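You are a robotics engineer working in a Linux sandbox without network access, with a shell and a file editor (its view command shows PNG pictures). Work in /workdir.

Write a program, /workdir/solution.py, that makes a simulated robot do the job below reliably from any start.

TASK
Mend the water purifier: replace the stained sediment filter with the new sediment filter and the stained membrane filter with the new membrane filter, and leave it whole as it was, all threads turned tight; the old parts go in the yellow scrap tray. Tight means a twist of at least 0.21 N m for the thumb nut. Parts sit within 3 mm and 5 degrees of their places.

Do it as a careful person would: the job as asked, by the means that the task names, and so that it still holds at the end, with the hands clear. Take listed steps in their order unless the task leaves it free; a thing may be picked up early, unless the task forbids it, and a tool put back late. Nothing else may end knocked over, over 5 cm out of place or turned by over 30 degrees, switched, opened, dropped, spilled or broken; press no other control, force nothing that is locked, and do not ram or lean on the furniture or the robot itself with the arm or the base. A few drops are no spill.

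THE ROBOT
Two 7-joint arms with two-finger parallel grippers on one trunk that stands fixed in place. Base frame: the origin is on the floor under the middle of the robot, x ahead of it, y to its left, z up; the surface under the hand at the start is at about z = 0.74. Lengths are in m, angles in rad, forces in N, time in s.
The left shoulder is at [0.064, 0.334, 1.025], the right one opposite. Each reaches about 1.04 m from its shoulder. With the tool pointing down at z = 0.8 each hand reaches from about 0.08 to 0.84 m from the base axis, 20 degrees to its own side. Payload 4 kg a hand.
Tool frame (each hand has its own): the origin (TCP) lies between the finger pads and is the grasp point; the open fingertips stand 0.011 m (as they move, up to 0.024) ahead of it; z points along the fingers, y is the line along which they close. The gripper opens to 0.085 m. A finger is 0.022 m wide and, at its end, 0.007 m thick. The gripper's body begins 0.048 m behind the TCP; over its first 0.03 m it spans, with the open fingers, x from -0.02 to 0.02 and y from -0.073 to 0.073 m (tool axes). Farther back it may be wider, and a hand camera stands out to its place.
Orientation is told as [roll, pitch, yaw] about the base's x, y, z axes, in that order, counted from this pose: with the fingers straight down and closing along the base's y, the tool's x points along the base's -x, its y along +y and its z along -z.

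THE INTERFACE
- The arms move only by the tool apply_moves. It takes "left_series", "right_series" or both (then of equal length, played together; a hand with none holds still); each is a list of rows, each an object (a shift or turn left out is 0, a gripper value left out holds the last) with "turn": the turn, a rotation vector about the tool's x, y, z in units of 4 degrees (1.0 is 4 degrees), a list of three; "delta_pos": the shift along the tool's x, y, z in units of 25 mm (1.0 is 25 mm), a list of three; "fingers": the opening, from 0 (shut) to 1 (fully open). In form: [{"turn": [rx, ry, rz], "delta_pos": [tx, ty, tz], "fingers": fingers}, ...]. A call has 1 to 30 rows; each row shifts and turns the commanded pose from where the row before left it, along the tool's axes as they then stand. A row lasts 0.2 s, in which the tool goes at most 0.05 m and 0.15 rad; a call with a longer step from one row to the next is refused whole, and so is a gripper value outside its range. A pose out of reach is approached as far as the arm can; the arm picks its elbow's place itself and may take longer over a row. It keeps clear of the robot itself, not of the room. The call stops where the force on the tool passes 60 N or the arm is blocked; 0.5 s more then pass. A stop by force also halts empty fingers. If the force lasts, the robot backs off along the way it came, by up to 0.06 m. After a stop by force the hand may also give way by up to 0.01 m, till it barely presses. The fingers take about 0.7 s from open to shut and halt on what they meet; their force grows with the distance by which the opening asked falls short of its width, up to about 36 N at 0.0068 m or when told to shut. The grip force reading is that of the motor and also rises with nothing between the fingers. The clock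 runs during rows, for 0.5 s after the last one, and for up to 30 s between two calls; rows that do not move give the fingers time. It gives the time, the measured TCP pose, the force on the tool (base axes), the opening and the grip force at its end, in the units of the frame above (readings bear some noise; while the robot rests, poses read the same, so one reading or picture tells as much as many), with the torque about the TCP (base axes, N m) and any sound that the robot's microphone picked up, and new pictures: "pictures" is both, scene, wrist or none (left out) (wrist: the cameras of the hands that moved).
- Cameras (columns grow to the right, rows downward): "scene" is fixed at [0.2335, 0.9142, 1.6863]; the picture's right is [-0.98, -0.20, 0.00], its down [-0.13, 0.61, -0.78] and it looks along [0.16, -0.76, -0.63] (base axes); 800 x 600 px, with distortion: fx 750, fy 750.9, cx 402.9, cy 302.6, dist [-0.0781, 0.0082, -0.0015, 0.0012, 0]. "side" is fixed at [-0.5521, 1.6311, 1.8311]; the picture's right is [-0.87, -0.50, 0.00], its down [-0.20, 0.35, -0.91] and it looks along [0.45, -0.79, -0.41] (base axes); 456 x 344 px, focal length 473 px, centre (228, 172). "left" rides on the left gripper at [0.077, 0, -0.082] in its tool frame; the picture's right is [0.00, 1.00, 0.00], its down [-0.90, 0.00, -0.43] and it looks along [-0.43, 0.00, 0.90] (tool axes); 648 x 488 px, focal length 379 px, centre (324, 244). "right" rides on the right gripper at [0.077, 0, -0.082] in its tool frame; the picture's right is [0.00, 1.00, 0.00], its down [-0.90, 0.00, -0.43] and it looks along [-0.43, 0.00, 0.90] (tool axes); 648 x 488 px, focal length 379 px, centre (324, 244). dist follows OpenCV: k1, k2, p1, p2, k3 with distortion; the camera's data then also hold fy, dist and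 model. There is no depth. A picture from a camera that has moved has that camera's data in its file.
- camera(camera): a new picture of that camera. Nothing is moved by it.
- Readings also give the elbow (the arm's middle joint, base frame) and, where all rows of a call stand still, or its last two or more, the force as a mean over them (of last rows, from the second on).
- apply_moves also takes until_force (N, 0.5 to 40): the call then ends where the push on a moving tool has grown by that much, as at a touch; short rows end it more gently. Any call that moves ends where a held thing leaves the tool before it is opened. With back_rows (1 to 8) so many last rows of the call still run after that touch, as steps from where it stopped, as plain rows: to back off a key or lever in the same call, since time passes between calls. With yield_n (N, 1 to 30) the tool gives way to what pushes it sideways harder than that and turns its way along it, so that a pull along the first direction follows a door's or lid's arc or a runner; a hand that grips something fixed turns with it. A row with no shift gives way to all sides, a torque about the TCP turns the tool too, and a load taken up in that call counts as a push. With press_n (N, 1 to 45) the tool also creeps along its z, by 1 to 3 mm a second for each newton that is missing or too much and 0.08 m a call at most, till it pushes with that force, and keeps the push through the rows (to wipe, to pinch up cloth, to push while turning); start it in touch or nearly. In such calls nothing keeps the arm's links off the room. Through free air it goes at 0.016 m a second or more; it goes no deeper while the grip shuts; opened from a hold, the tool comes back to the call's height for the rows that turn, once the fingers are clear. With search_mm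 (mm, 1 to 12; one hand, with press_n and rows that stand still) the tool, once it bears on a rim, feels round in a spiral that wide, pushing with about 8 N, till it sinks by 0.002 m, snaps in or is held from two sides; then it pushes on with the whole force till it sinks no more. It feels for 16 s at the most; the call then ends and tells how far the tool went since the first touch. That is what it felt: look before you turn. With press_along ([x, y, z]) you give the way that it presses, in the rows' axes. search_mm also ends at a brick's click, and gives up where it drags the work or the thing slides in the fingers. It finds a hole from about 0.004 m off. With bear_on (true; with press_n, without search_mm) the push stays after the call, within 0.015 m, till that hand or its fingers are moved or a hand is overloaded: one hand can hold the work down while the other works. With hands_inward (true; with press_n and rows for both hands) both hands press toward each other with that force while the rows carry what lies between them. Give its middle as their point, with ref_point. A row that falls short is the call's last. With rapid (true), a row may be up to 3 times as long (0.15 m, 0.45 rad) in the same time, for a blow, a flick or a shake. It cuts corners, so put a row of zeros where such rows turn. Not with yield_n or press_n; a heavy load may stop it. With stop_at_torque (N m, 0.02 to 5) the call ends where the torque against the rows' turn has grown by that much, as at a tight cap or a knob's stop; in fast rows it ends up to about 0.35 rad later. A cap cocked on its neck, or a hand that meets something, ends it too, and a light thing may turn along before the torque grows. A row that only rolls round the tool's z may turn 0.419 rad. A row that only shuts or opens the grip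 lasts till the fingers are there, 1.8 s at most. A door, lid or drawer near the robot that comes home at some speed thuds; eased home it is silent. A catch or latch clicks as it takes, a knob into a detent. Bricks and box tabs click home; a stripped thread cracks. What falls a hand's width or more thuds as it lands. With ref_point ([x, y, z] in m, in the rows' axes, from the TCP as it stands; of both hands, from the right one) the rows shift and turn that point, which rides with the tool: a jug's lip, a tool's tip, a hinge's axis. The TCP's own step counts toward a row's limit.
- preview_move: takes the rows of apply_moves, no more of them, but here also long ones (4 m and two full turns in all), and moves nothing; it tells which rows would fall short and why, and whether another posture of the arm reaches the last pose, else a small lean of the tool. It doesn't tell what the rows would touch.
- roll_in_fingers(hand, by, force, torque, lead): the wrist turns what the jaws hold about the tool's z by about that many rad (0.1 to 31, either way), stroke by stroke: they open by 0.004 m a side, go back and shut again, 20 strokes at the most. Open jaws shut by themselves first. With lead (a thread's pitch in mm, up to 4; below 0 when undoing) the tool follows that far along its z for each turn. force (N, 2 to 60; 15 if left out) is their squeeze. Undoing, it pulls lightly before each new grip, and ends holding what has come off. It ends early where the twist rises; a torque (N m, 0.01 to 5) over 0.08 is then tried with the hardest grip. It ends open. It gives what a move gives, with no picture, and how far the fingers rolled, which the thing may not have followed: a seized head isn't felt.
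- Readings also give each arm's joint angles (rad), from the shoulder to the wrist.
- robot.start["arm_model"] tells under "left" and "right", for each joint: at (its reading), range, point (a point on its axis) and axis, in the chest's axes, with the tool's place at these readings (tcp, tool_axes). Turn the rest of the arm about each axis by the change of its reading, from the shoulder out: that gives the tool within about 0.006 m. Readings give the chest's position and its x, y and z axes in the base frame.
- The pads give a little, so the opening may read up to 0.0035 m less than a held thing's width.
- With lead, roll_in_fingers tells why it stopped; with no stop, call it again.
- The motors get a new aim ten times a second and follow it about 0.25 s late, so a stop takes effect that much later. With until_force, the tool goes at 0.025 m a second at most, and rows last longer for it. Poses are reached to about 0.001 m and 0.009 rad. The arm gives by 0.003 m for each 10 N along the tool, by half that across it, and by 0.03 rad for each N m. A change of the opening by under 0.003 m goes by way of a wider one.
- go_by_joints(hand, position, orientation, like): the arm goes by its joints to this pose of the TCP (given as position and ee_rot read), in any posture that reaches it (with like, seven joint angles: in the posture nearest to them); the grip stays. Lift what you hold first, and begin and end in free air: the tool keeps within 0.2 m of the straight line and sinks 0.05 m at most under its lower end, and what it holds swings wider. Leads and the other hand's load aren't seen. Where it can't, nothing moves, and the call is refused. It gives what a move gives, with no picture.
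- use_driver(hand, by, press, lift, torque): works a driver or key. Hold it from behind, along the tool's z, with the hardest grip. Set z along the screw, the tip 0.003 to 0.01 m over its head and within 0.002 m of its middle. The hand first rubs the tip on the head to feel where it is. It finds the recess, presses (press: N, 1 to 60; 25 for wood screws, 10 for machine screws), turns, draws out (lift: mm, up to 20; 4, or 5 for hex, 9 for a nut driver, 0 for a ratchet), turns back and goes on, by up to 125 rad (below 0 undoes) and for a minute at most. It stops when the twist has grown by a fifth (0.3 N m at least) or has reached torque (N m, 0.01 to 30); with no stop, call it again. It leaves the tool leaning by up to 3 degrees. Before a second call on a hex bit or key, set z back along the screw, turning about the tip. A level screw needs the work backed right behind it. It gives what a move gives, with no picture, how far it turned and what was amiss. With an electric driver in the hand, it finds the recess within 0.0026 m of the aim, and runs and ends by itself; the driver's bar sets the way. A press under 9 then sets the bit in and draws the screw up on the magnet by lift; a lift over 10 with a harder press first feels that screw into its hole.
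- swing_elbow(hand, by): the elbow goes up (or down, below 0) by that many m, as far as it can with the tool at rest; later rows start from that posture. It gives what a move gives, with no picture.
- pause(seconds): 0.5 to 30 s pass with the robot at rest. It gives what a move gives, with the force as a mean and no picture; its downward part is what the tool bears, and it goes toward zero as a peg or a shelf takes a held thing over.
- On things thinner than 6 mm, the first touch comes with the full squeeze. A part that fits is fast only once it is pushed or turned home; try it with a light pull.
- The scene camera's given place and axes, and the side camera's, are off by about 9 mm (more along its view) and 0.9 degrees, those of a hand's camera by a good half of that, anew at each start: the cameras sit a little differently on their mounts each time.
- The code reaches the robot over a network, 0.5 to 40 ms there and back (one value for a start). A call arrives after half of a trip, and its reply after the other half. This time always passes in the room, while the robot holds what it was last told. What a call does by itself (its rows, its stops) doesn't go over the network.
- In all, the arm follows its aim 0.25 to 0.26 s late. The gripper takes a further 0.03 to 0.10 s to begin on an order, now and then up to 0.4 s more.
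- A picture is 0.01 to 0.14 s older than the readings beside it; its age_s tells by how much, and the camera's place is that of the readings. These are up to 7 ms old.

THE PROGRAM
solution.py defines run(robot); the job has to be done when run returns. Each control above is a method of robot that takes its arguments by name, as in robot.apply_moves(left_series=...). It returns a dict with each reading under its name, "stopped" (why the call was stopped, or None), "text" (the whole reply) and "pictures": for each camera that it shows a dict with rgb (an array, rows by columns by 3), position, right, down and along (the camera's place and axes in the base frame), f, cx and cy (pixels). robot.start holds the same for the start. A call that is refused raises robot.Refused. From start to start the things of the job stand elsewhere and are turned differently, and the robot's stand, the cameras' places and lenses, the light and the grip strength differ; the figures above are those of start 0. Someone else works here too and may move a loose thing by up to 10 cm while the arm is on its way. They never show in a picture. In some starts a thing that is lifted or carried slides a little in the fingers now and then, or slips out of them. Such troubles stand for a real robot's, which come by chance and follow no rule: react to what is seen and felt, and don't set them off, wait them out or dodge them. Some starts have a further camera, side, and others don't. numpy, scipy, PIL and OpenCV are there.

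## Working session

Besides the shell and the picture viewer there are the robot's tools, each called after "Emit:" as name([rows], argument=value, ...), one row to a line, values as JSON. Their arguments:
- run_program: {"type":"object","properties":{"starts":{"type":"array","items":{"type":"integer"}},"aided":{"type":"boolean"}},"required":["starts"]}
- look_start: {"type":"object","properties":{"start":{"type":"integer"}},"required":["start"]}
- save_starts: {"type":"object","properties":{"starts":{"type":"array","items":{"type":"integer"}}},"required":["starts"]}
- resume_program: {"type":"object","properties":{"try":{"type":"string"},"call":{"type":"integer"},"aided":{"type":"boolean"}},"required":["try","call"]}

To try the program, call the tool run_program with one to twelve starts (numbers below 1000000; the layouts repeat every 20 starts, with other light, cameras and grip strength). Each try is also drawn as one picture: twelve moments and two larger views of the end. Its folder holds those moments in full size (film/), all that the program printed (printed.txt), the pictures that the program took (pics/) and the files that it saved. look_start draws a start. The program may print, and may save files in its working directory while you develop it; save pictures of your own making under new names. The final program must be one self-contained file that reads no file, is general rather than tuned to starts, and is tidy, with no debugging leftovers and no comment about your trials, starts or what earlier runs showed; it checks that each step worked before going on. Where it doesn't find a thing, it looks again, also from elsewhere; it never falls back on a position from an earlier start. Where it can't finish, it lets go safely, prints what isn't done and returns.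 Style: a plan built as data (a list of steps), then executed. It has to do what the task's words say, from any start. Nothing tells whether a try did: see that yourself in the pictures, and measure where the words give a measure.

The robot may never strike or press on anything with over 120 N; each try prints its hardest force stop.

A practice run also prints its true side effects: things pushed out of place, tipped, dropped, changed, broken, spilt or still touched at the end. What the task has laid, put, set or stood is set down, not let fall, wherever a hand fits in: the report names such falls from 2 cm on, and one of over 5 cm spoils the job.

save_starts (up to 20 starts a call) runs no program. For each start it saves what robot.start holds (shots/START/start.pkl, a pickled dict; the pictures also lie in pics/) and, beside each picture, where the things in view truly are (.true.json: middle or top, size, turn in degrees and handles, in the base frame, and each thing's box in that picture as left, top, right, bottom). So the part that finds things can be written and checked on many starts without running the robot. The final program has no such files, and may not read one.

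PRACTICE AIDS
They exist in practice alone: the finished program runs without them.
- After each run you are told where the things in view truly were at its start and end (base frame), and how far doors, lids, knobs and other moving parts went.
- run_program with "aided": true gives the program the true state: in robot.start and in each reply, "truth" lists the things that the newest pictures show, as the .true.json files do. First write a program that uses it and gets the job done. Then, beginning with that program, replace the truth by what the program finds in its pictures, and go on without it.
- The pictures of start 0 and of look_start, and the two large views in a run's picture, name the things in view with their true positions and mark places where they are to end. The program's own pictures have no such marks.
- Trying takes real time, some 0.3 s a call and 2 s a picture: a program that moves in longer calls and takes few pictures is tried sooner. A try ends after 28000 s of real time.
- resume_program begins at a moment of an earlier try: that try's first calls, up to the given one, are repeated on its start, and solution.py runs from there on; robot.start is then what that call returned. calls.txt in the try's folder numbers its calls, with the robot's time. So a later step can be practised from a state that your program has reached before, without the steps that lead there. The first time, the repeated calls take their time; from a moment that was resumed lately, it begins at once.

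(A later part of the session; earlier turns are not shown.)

```bash
cd /workdir; cat src/c_vision*
```

```text
# ---------------------------------------------------------------- vision

class View:
    """A hand camera's picture, with its colour cast and brightness evened out."""

    def __init__(self, picture, arm):
        rgb = cv2.GaussianBlur(picture['rgb'].astype(np.float32), (0, 0), 0.8)
        sample = rgb[:320:4, ::4].reshape(-1, 3)
        bright = sample.mean(1)
        grey = (np.ptp(sample, axis=1) < 0.25 * bright) & (bright > 0.5 * np.percentile(bright, 90)) & (bright < 245)
        self.image = rgb * (0.62 / np.median(sample[grey] if grey.any() else sample + 1, axis=0))
        self.told = frame(picture['position'])
        self.told[:3, :3] = np.c_[picture['right'], picture['down'], picture['along']]
        self.focal, self.centre = picture['f'], np.array([picture['cx'], picture['cy']]) - 0.5
        self.arm = arm
        self.hand = [(arm.pose, finger_solids(arm.opening))]
        if arm.held:
            self.hand.append((arm.held.body, arm.held.kind.solids))

    @property
    def pose(self):
        return self.told @ self.arm.mount

    def project(self, points, pose=None):
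        local = transform(np.linalg.inv(self.pose if pose is None else pose), points)
        return self.focal * local[..., :2] / np.maximum(local[..., 2:], 1e-3) + self.centre

    def inside(self, pixels, border=3):
        return ((pixels >= border) & (pixels <= np.array(self.image.shape[1::-1]) - 1 - border)).all(-1)

    def colours(self, pixels):
        return cv2.remap(self.image, pixels.astype(np.float32), None, cv2.INTER_LINEAR, borderMode=cv2.BORDER_REPLICATE)

    def cast(self, pixels, things):
        """For each pixel: at what depth it shows one of the things or the hand, and what paint it shows."""
        rays = np.c_[(pixels - self.centre) / self.focal, np.ones(len(pixels))]
        depth, paint = np.full(len(rays), np.inf), np.tile(PAINT['table'], (len(rays), 1))
        for body, solids in [(thing.body, thing.kind.solids) for thing in things] + self.hand:
            camera = np.linalg.inv(body) @ self.pose
            ways = rays @ camera[:3, :3].T
            for solid in solids:
                reach, light = solid.hit(camera[:3, 3], ways)
                nearer = reach < depth
                depth[nearer], paint[nearer] = reach[nearer], np.outer(light[nearer], PAINT[solid.paint])
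        return depth, paint

    def shows(self, thing, scene):
        """Whether a thing ought to be in plain sight."""
        pixels = self.project(transform(thing.body, np.array([(0, 0, 0), (0, 0, thing.kind.top)])))
        return (self.inside(pixels, 40).all() and np.linalg.norm((self.pose - thing.pose)[:3, 3]) < 0.45
                and len(self.expected_edges([thing], scene)[0]) > 30)

    def steps(self, pixels, gaps, things):
        """The steps in colour that the things make across these pixels, and which of them are plain to see."""
        ahead, behind = np.split(self.cast(np.concatenate([pixels + gaps, pixels - gaps]), things)[1], 2)
        return ahead - behind, np.nan_to_num(np.linalg.norm(ahead - behind, axis=1)) > 0.15

    def expected_edges(self, group, scene):
        """The visible edges of a group of things: points, normals in the picture, and steps in colour."""
        points, ways = [], []
        for thing in group:
            body = thing.body
            eye = transform(np.linalg.inv(body), self.pose[:3, 3])
            for solid in thing.kind.solids:
                step = 5 * np.linalg.norm(eye - (*solid.at, solid.top)) / self.focal
                point, way = solid.outline(eye, step)
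                points.append(transform(body, point))
                ways.append(way @ body[:3, :3].T)
        points, ways = np.concatenate(points), np.concatenate(ways)
        pixels = self.project(points)
        normals = (self.project(points + 1e-5 * ways) - pixels)[:, ::-1] * (1, -1)
        normals /= np.linalg.norm(normals, axis=1, keepdims=True) + 1e-12
        things = group + [thing for thing in scene if thing not in group]
        keep = np.flatnonzero(self.inside(pixels))
        for gap in (0.03, 2.0):
            steps, shows = self.steps(pixels[keep], gap * normals[keep], things)
            keep, steps = keep[shows], steps[shows]
        return points[keep], normals[keep], steps

    def found_edges(self, points, normals, steps, reach, faint):
        """Where, along its normal, each expected edge shows in the picture, and how clearly (1 is plain)."""
        pixels = self.project(points)
        offsets = np.arange(-reach - 1.5, reach + 1.6, 0.5)
        lines = pixels[:, None] + offsets[:, None] * normals[:, None]
        across = normals[:, None, ::-1] * (1, -1)
        profile = sum(self.colours(lines + side * across) for side in (-1.5, 0, 1.5)) / 3
        signal = (profile * steps[:, None]).sum(2) / (steps ** 2).sum(1, keepdims=True)
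        slope = (signal[:, 3:] - signal[:, :-3]) / 1.5
        if faint:
            slope = np.maximum(slope, -0.5 * slope)
        offsets = offsets[:-3] + 0.75
        peak = np.zeros(slope.shape, bool)
        peak[:, 1:-1] = (slope[:, 1:-1] >= slope[:, 2:]) & (slope[:, 1:-1] > slope[:, :-2])
        merit = np.where(peak, np.clip(slope, 0, 0.3) * (1 - 0.5 * (offsets / (reach + 1)) ** 2), 0)
        rows, best = np.arange(len(points)), merit.argmax(1).clip(1, len(offsets) - 2)
        before, top, after = (slope[rows, best + k] for k in (-1, 0, 1))
        shift = offsets[best] + 0.25 * np.clip((before - after) / np.minimum(before - 2 * top + after, -1e-6), -2, 2)
        clear = np.where(peak[rows, best], np.clip((top - 0.02) / 0.08, 0, 3), 0)
        return pixels + shift[:, None] * normals, clear

    def plans(self, grid, heights, things=()):
        """The picture laid onto a grid at each of the heights, and where the hand and the things leave that in sight."""
        coarse = lattice(*(np.arange(0, size, 4) for size in self.image.shape[:2]))[:, ::-1]
        depths = self.cast(coarse, things)[0].reshape(-1, (self.image.shape[1] + 3) // 4)
        for z in heights:
            points = np.dstack([grid, np.full(grid.shape[:2], z)])
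            pixels = self.project(points)
            seen = self.inside(pixels)
            columns, rows = (pixels[seen] / 4).astype(int).T
            seen[seen] = depths[rows, columns] > (points[seen] - self.pose[:3, 3]) @ self.pose[:3, 2] - 0.01
            yield self.colours(pixels), seen


ON_TABLE = (0.02, 0.02, 1e-6, 1e-6, 1e-6, 0.3)
PROPPED = (0.02, 0.02, 0.01, 0.1, 0.1, 0.3)
FIXED = (1e-6,) * 6
MOUNT_PLAY = (0.005,) * 3 + (0.01,) * 3


def fit(thing, views, scene, play=ON_TABLE, calibrate=False, reaches=(14, 7, 3, 2)):
    """Move a thing, with all that it holds, onto its edges in the views.

    play is how freely it may shift and turn along its own axes. With calibrate, the
    camera's place on the hand is fitted too. Gives the share of the expected edges that
    were found, along whichever of its x and y axes they tell less about.
    """
    group = [thing] + [other for other in scene if other.holder is thing]
    arm = views[0].arm
    scale = np.r_[play, MOUNT_PLAY if calibrate else []]
    scale[5] *= thing.kind.period > 0
    support = 0.0
    for reach in reaches:
        matches = []
        for view in views:
            points, normals, steps = view.expected_edges(group, scene)
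            if len(points):
                pixels, clear = view.found_edges(points, normals, steps, reach, thing.kind.faint)
                strength = np.minimum(np.linalg.norm(steps, axis=1), 0.8)
                matches.append((view, transform(np.linalg.inv(thing.pose), points), normals, pixels, clear, strength))
        if sum(len(match[1]) for match in matches) < 20:
            return 0.0
        clear, strength = (np.concatenate([match[k] for match in matches]) for k in (4, 5))

        def misses(x):
            step = x * scale
            pose = thing.pose @ frame(step[:3], step[3:6])
            mount = frame(step[6:9], step[9:]) if calibrate else np.eye(4)
            return np.concatenate([(view.project(transform(pose, points), view.pose @ mount) - pixels) * normals
                                   for view, points, normals, pixels, _, _ in matches]).sum(1)

        x = np.zeros(len(scale))
        miss = misses(x)
        slopes = np.array([(misses(0.01 * unit) - miss) / 0.01 for unit in np.eye(len(x))]).T
        for width in np.geomspace(reach, max(0.7, reach / 6), 8):
            weight = clear * strength / (1 + ((miss + slopes @ x) / width) ** 2) ** 2
            x = -np.linalg.solve(slopes.T @ (weight[:, None] * slopes) + np.eye(len(x)), slopes.T @ (weight * miss))
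        found = np.minimum(clear, 1) * (np.abs(misses(x)) < 1.5)
        telling = strength[:, None] * (slopes[:, :2] / np.abs(slopes[:, :2]).max(0)) ** 2
        support = (found @ telling / np.maximum(telling.sum(0), 3)).min()
        step = x * scale
        thing.local = thing.local @ frame(step[:3], step[3:6])
        if calibrate:
            arm.mount = arm.mount @ frame(step[6:9], step[9:])
    return support
```

```bash
cd /workdir; cat src/d_find* src/e_arm*
```

```text
CELL = 0.003
XS, YS = np.arange(0.1, 0.9, CELL), np.arange(-0.7, 0.5, CELL)      # the grid laid over the table
GRID = lattice(XS, YS).reshape(len(XS), len(YS), 2)


def ramp(value, low, high):
    return np.clip((value - low) / (high - low), 0, 1)


def likeness(colours, look):
    """How much each cell of a plan picture has a look: a hue, 'white', or 'dark' or 'pale' against its surround."""
    hue, saturation, value = cv2.split(cv2.cvtColor(colours, cv2.COLOR_RGB2HSV))
    if look == 'dark':
        return ramp(value / (cv2.GaussianBlur(value, (0, 0), 0.035 / CELL) + 0.01), 0.8, 0.5)
    if look == 'white':
        return ramp(value, 0.35, 0.55) * ramp(saturation, 0.3, 0.15)
    if look == 'pale':
        return ramp(value - cv2.GaussianBlur(value, (0, 0), 0.01 / CELL), 0, 0.07) * ramp(saturation, 0.3, 0.15)
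    middle, spread = HUES[look]
    near = np.exp(-0.5 * (wrap(hue - middle, 360) / spread) ** 2)
    return near * ramp(saturation, 0.22, 0.42) * ramp(value, 0.08, 0.16)


def candidates(kind, parts, views, others, floor, allowed, count=4):
    """The poses on the allowed cells of a level floor at which a kind's marks, and its parts', agree with the views."""
    marks = [(look, round(floor + local[2, 3] + z, 3), turned(points, heading(local)) + local[:2, 3])
             for each, local in [(kind, frame())] + [(part.kind, part.local) for part in parts]
             for look, z, points in each.marks]
    heights = {mark[1] for mark in marks}
    plans = dict(zip(heights, zip(*(view.plans(GRID, heights, others) for view in views))))
    size = max(np.hypot(*mark[2].T).max() for mark in marks)
    pad, maps = int(size / CELL) + 2, {}
    for look, z in {mark[:2] for mark in marks}:
        total, seen_by = 0.003, 0.01
        for colours, seen in plans[z]:
            like = likeness(colours, look.lstrip('-'))
            total, seen_by = total + seen * (1 - like if look[0] == '-' else like), seen_by + seen
        maps[look, z] = np.pad((total / seen_by).astype(np.float32), pad)
    stride = 2 if size > 0.1 else 1
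    xs, ys = XS[::stride], YS[::stride]
    best, best_yaw = np.full((len(xs), len(ys)), -np.inf), np.zeros((len(xs), len(ys)))
    for yaw in np.arange(0, kind.period + 1e-6, 0.003 * (1 + stride) / size):
        score = 0
        for look, z, points in marks:
            cells = np.round(turned(points, yaw) / CELL).astype(int) + pad
            total = sum(maps[look, z][i:i + len(XS):stride, j:j + len(YS):stride] for i, j in cells)
            score = score + np.log(0.15 + total / len(cells))
        better = score > best
        best[better], best_yaw[better] = score[better], yaw
    best[~allowed[::stride, ::stride]] = -np.inf
    poses = []
    while len(poses) < count and best.max() > -np.inf:
        i, j = np.unravel_index(best.argmax(), best.shape)
        poses.append(level(xs[i], ys[j], floor, best_yaw[i, j]))
        best[np.hypot(xs[:, None] - xs[i], ys - ys[j]) < 0.02] = -np.inf
    return poses


def height_map(things):
    """How high the things stand over each cell of the grid."""
    heights = np.zeros((len(XS), len(YS)), np.float32)
    for thing in things:
        for solid in thing.kind.solids:
            corners = transform(thing.body, solid.corners())
            cells = np.round((corners[:, 1::-1] - (YS[0], XS[0])) / CELL).astype(np.int32)
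            cover = cv2.fillConvexPoly(np.zeros_like(heights), cv2.convexHull(cells), corners[:, 2].max() - TABLE)
            heights = np.maximum(heights, cover)
    return heights


def around(pose, radius):
    """The cells of the grid within some distance of a pose."""
    return np.hypot(XS[:, None] - pose[0, 3], YS - pose[1, 3]) < radius


def disc(radius):
    cells = int(radius / CELL)
    return np.hypot(*np.ogrid[-cells:cells + 1, -cells:cells + 1]) < cells + 0.5


def distance_to(cells):
    """The distance from each cell of the grid to the marked ones; below 0 within them."""
    return (ndimage.distance_transform_edt(~cells) - ndimage.distance_transform_edt(cells)) * CELL


def lookup(grid, places, points):
    """The least value of a grid under a set of points, laid out at each of the places."""
    cells = np.round((places[:, None] + points - (XS[0], YS[0])) / CELL).astype(int)
    return grid[cells[..., 0].clip(0, len(XS) - 1), cells[..., 1].clip(0, len(YS) - 1)].min(1)


class Table:
    """Where the table is bare, and what stands on and around it besides the things of the job."""

    def __init__(self, views, scene):
        beside = distance_to(height_map(scene) > 0)
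        self.bare = np.zeros(beside.shape, bool)
        steps = []
        for view in views:
            (colours, seen), = view.plans(GRID, [TABLE])
            _, saturation, value = cv2.split(cv2.cvtColor(colours, cv2.COLOR_RGB2HSV))
            step = np.abs(np.gradient(np.log(cv2.GaussianBlur(value, (0, 0), 0.7) + 0.05)))
            plain = seen & (saturation < 0.3) & (value > 0.25) & (np.hypot(*step) < 0.035) & (beside > 0)
            regions, _ = ndimage.label(ndimage.binary_opening(plain, disc(0.01)))
            touching = np.bincount(regions[beside < 0.025], minlength=regions.max() + 1) > 60
            self.bare |= touching[regions] & (regions > 0)
            steps.append(np.ma.array(step, mask=[~seen] * 2))
        front, wall = (self.border(steps, beside < 0, axis) for axis in (0, 1))
        self.wall = YS[wall]
        self.top = (XS[:, None] > XS[front + 1]) & (YS > YS[wall + 1])
        self.bare = ndimage.binary_closing(self.bare, disc(0.007)) & self.top
        self.clutter = np.where(ndimage.binary_opening(~self.bare & (beside > 0.015), disc(0.007)), 0.22, 0.0)
        self.clutter[:front + 6], self.clutter[:, :wall + 2] = 0.0, np.inf

    @staticmethod
    def border(steps, taken, axis):
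        """The first long straight edge before the things: the table's front (axis 0) or the wall's foot (1)."""
        lines = np.ma.array([np.ma.median(step[axis], axis=1 - axis) for step in steps]).mean(0).filled(1.0)
        first = np.flatnonzero(taken.any(1 - axis))[0]
        return max(np.flatnonzero(lines[:first] > 0.04), default=0)


# ---------------------------------------------------------------- arms

REACH, WRIST = 0.73, 0.31       # from the shoulder to the wrist at the most; from the wrist to the TCP
FINGERTIP = 0.024               # from the TCP to the ends of the shut fingers
STIFFNESS = 5000                # of the arm across the tool, N / m
CLEAR = 0.96                    # a carried thing's foot travels this high
FREE = 0.926                    # and goes straight up at least this high before it moves sideways
REST = {'left': (0.33, 0.42, 1.18, 0.6), 'right': (0.34, -0.28, 1.2, -0.6)}


class Chain:
    """An arm's kinematics."""

    def __init__(self, start, name):
        model = start['arm_model'][name]
        self.side = 1 if name == 'left' else -1
        self.at, self.range = np.array(model['at']), np.array(model['range'])
        self.points = np.add(model['point'], start['chest position'])
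        self.axes = model['axis'] / np.linalg.norm(model['axis'], axis=1, keepdims=True)
        self.tool = frame(np.add(model['tcp'], start['chest position']),
                          Rotation.from_matrix(np.transpose(model['tool_axes'])).as_rotvec())
        self.shoulder = self.points[1]

    def forward(self, joints):
        """The tool's pose, and a point on each joint's axis with its direction."""
        link, points, axes = np.eye(4), [], []
        turns = Rotation.from_rotvec(self.axes * (joints - self.at)[:, None]).as_matrix()
        for point, axis, turn in zip(self.points, self.axes, turns):
            points.append(transform(link, point))
            axes.append(link[:3, :3] @ axis)
            link = link @ np.r_[np.c_[turn, point - turn @ point], [(0, 0, 0, 1)]]
        return link @ self.tool, np.array(points), np.array(axes)

    def posture(self, goal):
        """Joint angles for a pose, with the elbow high and leaning to the left, away from the wall."""
        upper, fore = np.linalg.norm(self.points[[3, 5]] - self.points[[1, 3]], axis=1)
        wrist = goal[:3, 3] - WRIST * goal[:3, 2] - self.shoulder
        length, ahead = min(np.linalg.norm(wrist), upper + fore - 0.002), wrist / np.linalg.norm(wrist)
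        along = (upper ** 2 - fore ** 2 + length ** 2) / (2 * length)
        left = np.cross((0, 0, 1), ahead) / np.hypot(*ahead[:2])
        for lean in np.arange(0.3, 1.0, 0.05):
            out = np.cos(lean) * np.cross(ahead, left) + np.sin(lean) * left
            elbow = along * ahead + np.sqrt(upper ** 2 - along ** 2) * out
            if self.side > 0 or elbow[1] > 0.12:
                break
        upper_yaw, fore_yaw = np.arctan2(*elbow[1::-1]), np.arctan2(*(wrist - elbow)[1::-1])
        guess = np.array([-self.side * upper_yaw, np.arccos(elbow[2] / upper),
                          self.side * (fore_yaw - upper_yaw), 1.3, 0, 1.4, 0])
        tool, _, axes = self.forward(guess)
        guess[6] = turn_between(tool, goal) @ axes[6]

        def misses(joints):
            tool, points, _ = self.forward(joints)
            beyond = joints - joints.clip(self.range[:, 0] + 0.08, self.range[:, 1] - 0.08)
            return np.r_[100 * (tool - goal)[:3, 3], 30 * turn_between(tool, goal),
                         10 * beyond, points[3] - self.shoulder - elbow]

        return least_squares(misses, guess, max_nfev=40).x


class Arm:
    """An arm with its hand, its camera, and what it holds."""

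    def __init__(self, robot, name):
        self.robot, self.name = robot, name
        self.chain = Chain(robot.start, name)
        self.rest = tool_down(*REST[name])
        self.mount, self.calibrated = frame(), False
        self.held = self.hold = None
        self.read(robot.start)
        self.aim = self.pose

    def read(self, reply):
        position, angles, self.joints, self.elbow, self.opening, self.force, self.moment = (
            np.array(reply[f'{self.name}_{key}'])
            for key in ('position', 'ee_rot', 'joint angles', 'elbow', 'gripper_width', 'wrist_force', 'moment'))
        self.force = np.array(reply.get(f'{self.name}_mean force', self.force))
        self.pose = frame(position, Rotation.from_euler('xyz', angles).as_rotvec()) @ tool_down(0, 0, 0)

    def call(self, control, **arguments):
        """Use one of the robot's controls. Gives why it stopped early, if it did."""
        try:
            reply = getattr(self.robot, control)(**arguments)
        except self.robot.Refused as refusal:
            raise Trouble(f'{control} was refused: {refusal}')
        self.read(reply)
        stopped = reply['stopped'] or ''
        if self.held and ('left the tool' in stopped or self.opening < self.hold.width / 2):
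            thing, self.held, self.aim = self.held, None, self.pose
            thing.lose()
            raise Trouble(f'the {thing.name} slipped out of the fingers')
        return stopped

    def look(self):
        self.call('pause', seconds=0.5)
        return View(self.robot.camera(camera=self.name)['pictures'][self.name], self)

    def grip(self, opening):
        self.call('apply_moves', **{f'{self.name}_series': [{'fingers': opening / 0.085}]})

    def play(self, shift, turn, count, **guard):
        """Shift (base axes) and turn (tool axes) the tool in so many rows. Gives whether the guard ended that."""
        start = self.aim
        rows = [{'turn': (turn / count / np.radians(4)).tolist(),
                 'delta_pos': (shift @ (start @ frame(turn=turn * row / count))[:3, :3] / count / 0.025).tolist()}
                for row in range(count)]
        for first in range(0, count, 30):
            stopped = self.call('apply_moves', **{f'{self.name}_series': rows[first:first + 30]}, **guard)
            if "row's line" in stopped and np.linalg.norm(shift) > 0.002:
                share = shift @ (self.pose - start)[:3, 3] / (shift @ shift)
                self.aim = shifted(start @ frame(turn=share * turn), share * shift)
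                return True
            if stopped:
                self.aim = self.pose
                if "row's line" in stopped or 'the torque grew' in stopped:
                    return True
                raise Trouble(stopped)
        self.aim = shifted(start @ frame(turn=turn), shift)
        if np.linalg.norm((self.pose - self.aim)[:3, 3]) > 0.01:
            raise Trouble(f'the {self.name} arm fell short')
        return False

    def move(self, goal, step=0.012, **guard):
        """Go straight to a pose, by a step a row. Gives whether the guard ended that."""
        shift, turn = (goal - self.aim)[:3, 3], turn_between(self.aim, goal) @ self.aim[:3, :3]
        size = max(np.linalg.norm(shift) / step, np.linalg.norm(turn) / 0.1)
        return size > 0.01 and self.play(shift, turn, int(size) + 1, **guard)

    def feel(self, rise, force, step=0.002):
        """Go slowly up or down till the force has grown by so much. Gives whether it did."""
        return self.move(shifted(self.aim, (0, 0, rise)), step, until_force=force)

    def wiggle(self, radius):
        """Circle once while pressing down lightly, so that a held part finds its hole; then give way sideways."""
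        steps = np.diff(np.r_[[(0, 0)], ring(radius, int(4 + 6000 * radius)), [(radius, 0), (0, 0)]], axis=0)
        rows = [{'delta_pos': [*(step / 0.025).tolist(), 0]} for step in steps]
        stopped = self.call('apply_moves', **{f'{self.name}_series': rows}, press_n=2)
        self.aim = self.pose if stopped else at_height(self.aim, self.pose[2, 3])
        self.call('pause', seconds=0.5)
        self.move(shifted(self.aim, (*self.force[:2] / STIFFNESS, 0)))

    def spin(self, angle, rise=0.0, step=0.4, **guard):
        """Turn about the vertical, anticlockwise from above. Gives whether the guard ended that."""
        return self.play(np.array([0, 0, rise]), np.array([0, 0, -angle]), int(abs(angle) / step) + 1, **guard)

    def spin_room(self, way, wall):
        """How far the tool can spin one way (1 or -1). Anticlockwise, the elbow swings toward the wall."""
        room = 1.5 - way * wrap(heading(self.aim) - self.easy_yaw(self.aim[:2, 3], 3.4))
        return min(room, (self.elbow[1] - wall - 0.13) / 0.125) if way > 0 else room

    def travel(self, goal):
        """Go through free air by the joints, in legs that keep close to the straight line."""
        if np.abs(goal - self.aim).max() < 1e-4:
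            return
        like = self.chain.posture(goal)
        midway = self.chain.forward((self.joints + like) / 2)[0]
        middle = (self.pose + goal)[:3, 3] / 2
        astray = midway[:3, 3] - middle
        if apart(self.pose, goal) > 0.08 and (np.linalg.norm(astray) > 0.04 or astray[2] < -0.01):
            self.travel(self.drawn_in(tool_down(*middle, heading(midway))))
            return self.travel(goal)
        angles = Rotation.from_matrix(goal[:3, :3] @ DOWN).as_euler('xyz')
        stopped = self.call('go_by_joints', hand=self.name, position=goal[:3, 3].tolist(),
                            orientation=angles.tolist(), like=like.tolist())
        self.aim = self.pose if stopped else goal
        if stopped:
            raise Trouble(stopped)

    def ceiling(self, places):
        """How high the tool can go over places that this arm may work at; 0 over the others."""
        away = np.linalg.norm(places - self.chain.shoulder[:2], axis=-1)
        allowed = (0.28 < away) & (away < REACH) & ((self.name == 'right') | (places[..., 1] > -0.12))
        return allowed * (self.chain.shoulder[2] - WRIST + np.sqrt(np.abs(REACH ** 2 - away ** 2)))

    def headroom(self, thing, places):
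        """How much higher than it must this arm can lift a thing over these places."""
        return self.ceiling(places) - FREE - thing.hang

    def carrying_height(self):
        return CLEAR + (self.held.hang if self.held else 0.03)

    def drawn_in(self, pose):
        """The pose, moved toward or away from the shoulder as far as is needed to reach it."""
        x, y, z = pose[:3, 3] - self.chain.shoulder
        away = np.hypot(x, y)
        reached = np.clip(away, 0.25, np.sqrt(REACH ** 2 - (z + WRIST) ** 2))
        return shifted(pose, np.array([x, y, 0]) * (reached / away - 1))

    def under_ceiling(self, pose, z):
        return at_height(pose, min(z, self.ceiling(pose[:2, 3]) or z))

    def come_over(self, pose, z):
        """Travel at height z to over a pose."""
        self.rise(z)
        self.travel(self.drawn_in(at_height(plumb(pose), z)))
        self.move(self.under_ceiling(plumb(pose), z))

    def rise(self, z):
        """Go up to height z, and point straight down there."""
        if self.aim[2, 3] < z - 0.002:
            self.move(self.under_ceiling(self.aim, z), step=0.025)
            self.move(self.drawn_in(at_height(self.aim, z)))
        self.move(plumb(self.aim))

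    def easy_yaw(self, places, turn=1.9):
        """The yaw at which the wrist is so far turned from the end of its range."""
        x, y = (places - self.chain.shoulder[:2]).T
        return np.arctan2(y, x) + self.chain.side * turn

    def strain(self, places, yaw):
        """How awkward a yaw of the tool is over these places."""
        turn = self.chain.side * (yaw - self.easy_yaw(places, 0)) % (2 * np.pi)
        return np.abs(turn - 1.9) + 50 * ((turn < 0.35) | (turn > 5.9))

    def lean_strain(self, places, way):
        """How awkward it is over these places for the tool to point so far sideways."""
        outward = places - self.chain.shoulder[:2]
        wrist = places - WRIST * way
        barred = (self.ceiling(wrist) < 1.0) | (wrist[:, 1] < -0.25)
        return 100 * np.hypot(*way) * barred + 20 * np.abs(outward @ way) / np.linalg.norm(outward, axis=1)
```

```bash
cd /workdir; cat src/f_bench*
```

```text
# ---------------------------------------------------------------- the bench

SURE = 0.35                     # the share of its edges that must show for a thing to count as found
LEDGES = (0.035, 0.165)         # heights over the table at which a fallen thing may come to rest on others


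def hand_points(opening):
    """Points that cover the hand and the wrist, in the tool frame."""
    pad = opening / 2
    tiers = [(FINGERTIP, lattice((-0.011, 0, 0.011), (-pad - 0.012, -pad, pad, pad + 0.012))),
             (-0.015, lattice((-0.02, 0.02), np.linspace(-0.073, 0.073, 9))),
             (-0.048, np.r_[ring(0.06, 12), lattice((0.08, 0.11), (-0.03, 0, 0.03))])]
    tiers += [(z, ring(0.05, 6)) for z in (-0.1, -0.16, -0.23, -0.3)]
    return np.array([(*xy, z) for z, points in tiers for xy in points])


def footprint(kind):
    """Points that cover a thing from above."""
    low, high = kind.corners().min(0), kind.corners().max(0)
    return lattice(np.linspace(low[0], high[0], int((high - low)[0] / 0.016) + 2), np.linspace(low[1], high[1], 3))


def nearest_yaw(kind, pose, yaw):
    """The yaw, nearest to this one, at which a thing of this kind looks as it does at this pose."""
    return yaw + wrap(heading(pose) - yaw, kind.period) if kind.period else yaw


class Bench:
    """The things of the job: where they are, and where there is room."""

    def __init__(self):
        self.base = Thing('purifier', [BASE])
        self.tray = Thing('scrap tray', [TRAY])
        self.table = None
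        self.snags = []         # poses at which a hand met something
        parts = [('stained sediment filter', filter_kinds('orange', 'brown'), SLOTS['orange'], 0.03),
                 ('carbon filter', filter_kinds('green', 'white'), SLOTS['green'], 0.03),
                 ('stained membrane filter', filter_kinds('blue', 'brown'), SLOTS['blue'], 0.03),
                 ('polishing filter', filter_kinds('purple', 'white'), SLOTS['purple'], 0.03),
                 ('clamp plate', [PLATE, PLATE_TIPPED], 0, 0.155),
                 ('first nut', NUTS, -STUD, 0.165), ('second nut', NUTS, STUD, 0.165),
                 ('first pipe', PIPES, -0.076, 0.168), ('second pipe', PIPES, 0.076, 0.168)]
        self.seats = {name: level(x, 0, z) for name, _, x, z in parts}
        things = [self.base, self.tray] + [Thing(name, kinds, self.base, self.seats[name]) for name, kinds, *_ in parts]
        for use, colour in (('sediment', 'orange'), ('membrane', 'blue')):
            things.append(Thing(f'new {use} filter', filter_kinds(colour, 'white')))
            self.seats[f'new {use} filter'] = self.seats[f'stained {use} filter']
        self.things = {thing.name: thing for thing in things}

    @property
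    def scene(self):
        """The things whose place is known, but for those in a hand."""
        return [thing for thing in self.things.values()
                if not (thing.lost or isinstance(thing.holder, Arm) or thing.holder and thing.holder.lost)]

    def besides(self, thing):
        return [other for other in self.scene if thing not in (other, other.holder)]

    def seat(self, thing):
        return self.base.pose @ self.seats[thing.name]

    def gap(self, thing):
        """How far above its seat a part is."""
        return (thing.pose - self.seat(thing))[2, 3]

    def in_tray(self, thing):
        corners = transform(np.linalg.inv(self.tray.pose) @ thing.pose, thing.kind.corners())
        return (np.abs(corners[:, :2]) < (0.08, 0.105)).all() and corners[:, 2].min() < 0.012

    # ---- finding

    def guesses(self, thing, views, within, fallen):
        """Where a thing may be: its kind and pose, the play to fit it with, and how much the guess is favoured."""
        kinds, last, near = thing.kinds if fallen else [thing.kind], thing.local, around(thing.local, within)
        parts = [other for other in self.things.values() if other.holder is thing]
        near &= self.table.top if self.table else True
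        floors = [(TABLE, near, ON_TABLE, 0.0)]
        if fallen:
            heights = height_map(self.besides(thing))
            floors.append((TABLE + 0.008, near, PROPPED, -0.15))
            for z in LEDGES:
                ledge = ndimage.binary_dilation((heights > 0) & (np.abs(heights - z) < 0.02), disc(0.02))
                floors.append((TABLE + z, near & ledge, PROPPED, -0.15))
            yield kinds[0], self.seat(thing), PROPPED, -0.1
        else:
            yield kinds[0], last, ON_TABLE, 0.15
        for kind in kinds:
            for floor, allowed, play, favour in floors:
                for pose in candidates(kind, parts, views, self.besides(thing), floor, allowed) if allowed.any() else ():
                    yield kind, level(*pose[:3, 3], nearest_yaw(kind, pose, heading(last))), play, favour

    def stands_out(self, thing, views):
        """Whether a thing is clear of the others, and shows enough edges that they do not account for."""
        others, corners = self.besides(thing), thing.kind.solids[0].corners()
        core = transform(thing.body, (corners + corners.mean(0)) / 2)
        if any(solid.contains(transform(np.linalg.inv(other.body), core)).any()
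               for other in others for solid in other.kind.solids):
            return False
        own = []
        for view in views:
            points, normals, steps = view.expected_edges([thing], self.scene)
            if len(points):
                clear = view.found_edges(points, normals, steps, 2, thing.kind.faint)[1]
                own += list((clear > 0.5) & ~view.steps(view.project(points), 3 * normals, others)[1])
        return sum(own) > 0.4 * len(own) + 5

    def locate(self, thing, views, within=np.inf, least=SURE, fallen=False):
        """Find a loose thing within some distance of where it was. Gives whether it was found."""
        best, outcome = 0.0, (thing.kind, thing.local, thing.lost)
        thing.lost = False
        for thing.kind, thing.local, play, favour in self.guesses(thing, views, within, fallen):
            support = fit(thing, views, self.scene, play)
            if support > max(least, best - favour) and (favour > 0 or self.stands_out(thing, views)):
                best, outcome = support + favour, (thing.kind, thing.local, False)
                if favour > 0 and support > 0.55:
                    break
        thing.kind, thing.local, thing.lost = outcome
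        if best and fallen and thing.kind is thing.kinds[0] and apart(thing.pose, self.seat(thing)) < 0.008:
            thing.put(shifted(self.seat(thing), (0, 0, max(self.gap(thing), 0))), self.base)
        return best > 0

    def review(self, view, target=None):
        """Compare a view with what is known, and fix the target's place by it. Gives the things that have moved."""
        moved = []
        for thing in self.scene:
            before, large = thing.local, thing.kind not in NUTS + PIPES
            if thing is target:
                thing.lost = not self.locate(thing, [view], 0.13)
            elif large and thing.holder is None and view.shows(thing, self.scene):
                if fit(thing, [view], self.scene) < SURE:
                    thing.local = before
                    self.locate(thing, [view], 0.13, least=0.5)
            if thing.lost or apart(thing.local, before) > 0.015:
                moved.append(thing)
            elif thing is not target:
                thing.local = before
        return moved

    # ---- room

    def ease(self, arm, hold, heights, floor, places, yaws):
        """How freely the hand can have a hold on a thing on some floor: a score for each of its yaws and places."""
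        tool_yaws = yaws + heading(hold.tool)
        score = -0.002 * np.array([arm.strain(places, tool_yaw) + arm.lean_strain(places, turned(hold.tool[:2, 2], yaw))
                                   for yaw, tool_yaw in zip(yaws, tool_yaws)])
        for snag in self.snags:
            alike = np.cos(tool_yaws - heading(snag))
            score -= np.outer(0.05 + 0.02 * alike ** 2 + 0.01 * alike, np.hypot(*(places - snag[:2, 3]).T) < 0.05)
        hand = transform(hold.tool, hand_points(hold.opening))
        tier_of = (hand[:, 2] - hand[:, 2].min()) // 0.02

        def gaps(standing):
            least = np.full(score.shape, 0.02)
            for tier in (hand[tier_of == index] for index in set(tier_of)):
                in_way = standing > max(floor + tier[:, 2].min() - TABLE - 0.004, 0.005)
                if in_way.any():
                    room = distance_to(in_way)
                    least = np.minimum(least, [lookup(room, places, turned(tier[:, :2], yaw)) for yaw in yaws])
            return least

        known = gaps(heights)
        return score + known + 2 * (known - 0.004).clip(max=0) + 0.3 * gaps(self.table.clutter)

    def free_spot(self, thing, arms, taken=()):
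        """Where on the table the first arm best sets a thing down, within reach of all the arms."""
        heights = height_map(self.besides(thing) + list(taken))
        heights[height_map([self.tray]) > 0] = 0.16
        floor = np.minimum(distance_to(~self.table.bare) + 0.01, distance_to(heights > 0))
        places = lattice(XS[XS < 0.8][::3], YS[::3])
        places = places[lookup(floor, places, np.zeros((1, 2))) > 0.01]
        for arm in arms:
            places = places[arm.headroom(thing, places) > 0.01]
        if not len(places):
            raise Trouble(f'there is no room to put the {thing.name} down')
        holds = {hold: hold for hold in [thing.kind.slant or thing.kind.hold]}
        if thing.holder in arms:
            holds[thing.holder.hold] = replace(thing.holder.hold, tool=np.linalg.inv(thing.local))
        room = np.array([lookup(floor, places, turned(footprint(thing.kind), yaw)) for yaw in YAWS])
        score = (2 * room.clip(max=0.02) + 0.5 * room.clip(max=0.04) - (room < 0.004)
                 + np.min([self.ease(arms[0], hold, heights, TABLE, places, YAWS) for hold in holds.values()], axis=0)
                 - 0.02 * np.linalg.norm(places - self.seat(thing)[:2, 3], axis=1))
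        yaw, place = np.unravel_index(score.argmax(), score.shape)
        if room[yaw, place] < 0.004:
            raise Trouble(f'there is no room to put the {thing.name} down')
        return level(*places[place], TABLE, YAWS[yaw])

    def scrap_spot(self, thing, arm):
        """Where an arm best stands a filter in the tray: in the middle of either half, if that is free."""
        heights = height_map([other for other in self.scene if other is not self.tray])
        inside = lattice(np.linspace(-0.04, 0.04, 5), np.linspace(-0.064, 0.064, 9))
        places, floor = self.tray.pose[:2, 3] + turned(inside, heading(self.tray.pose)), TABLE + 0.004
        score = (self.ease(arm, thing.kind.hold, heights, floor, places, YAWS)
                 + 2 * lookup(distance_to(heights > 0), places, ring(0.026)).clip(max=0.03)
                 - (arm.headroom(thing, places) < 0)
                 - 0.2 * np.hypot(inside[:, 0], np.abs(inside[:, 1]) - 0.048))
        yaw, place = np.unravel_index(score.argmax(), score.shape)
        return level(*places[place], floor, YAWS[yaw])
```

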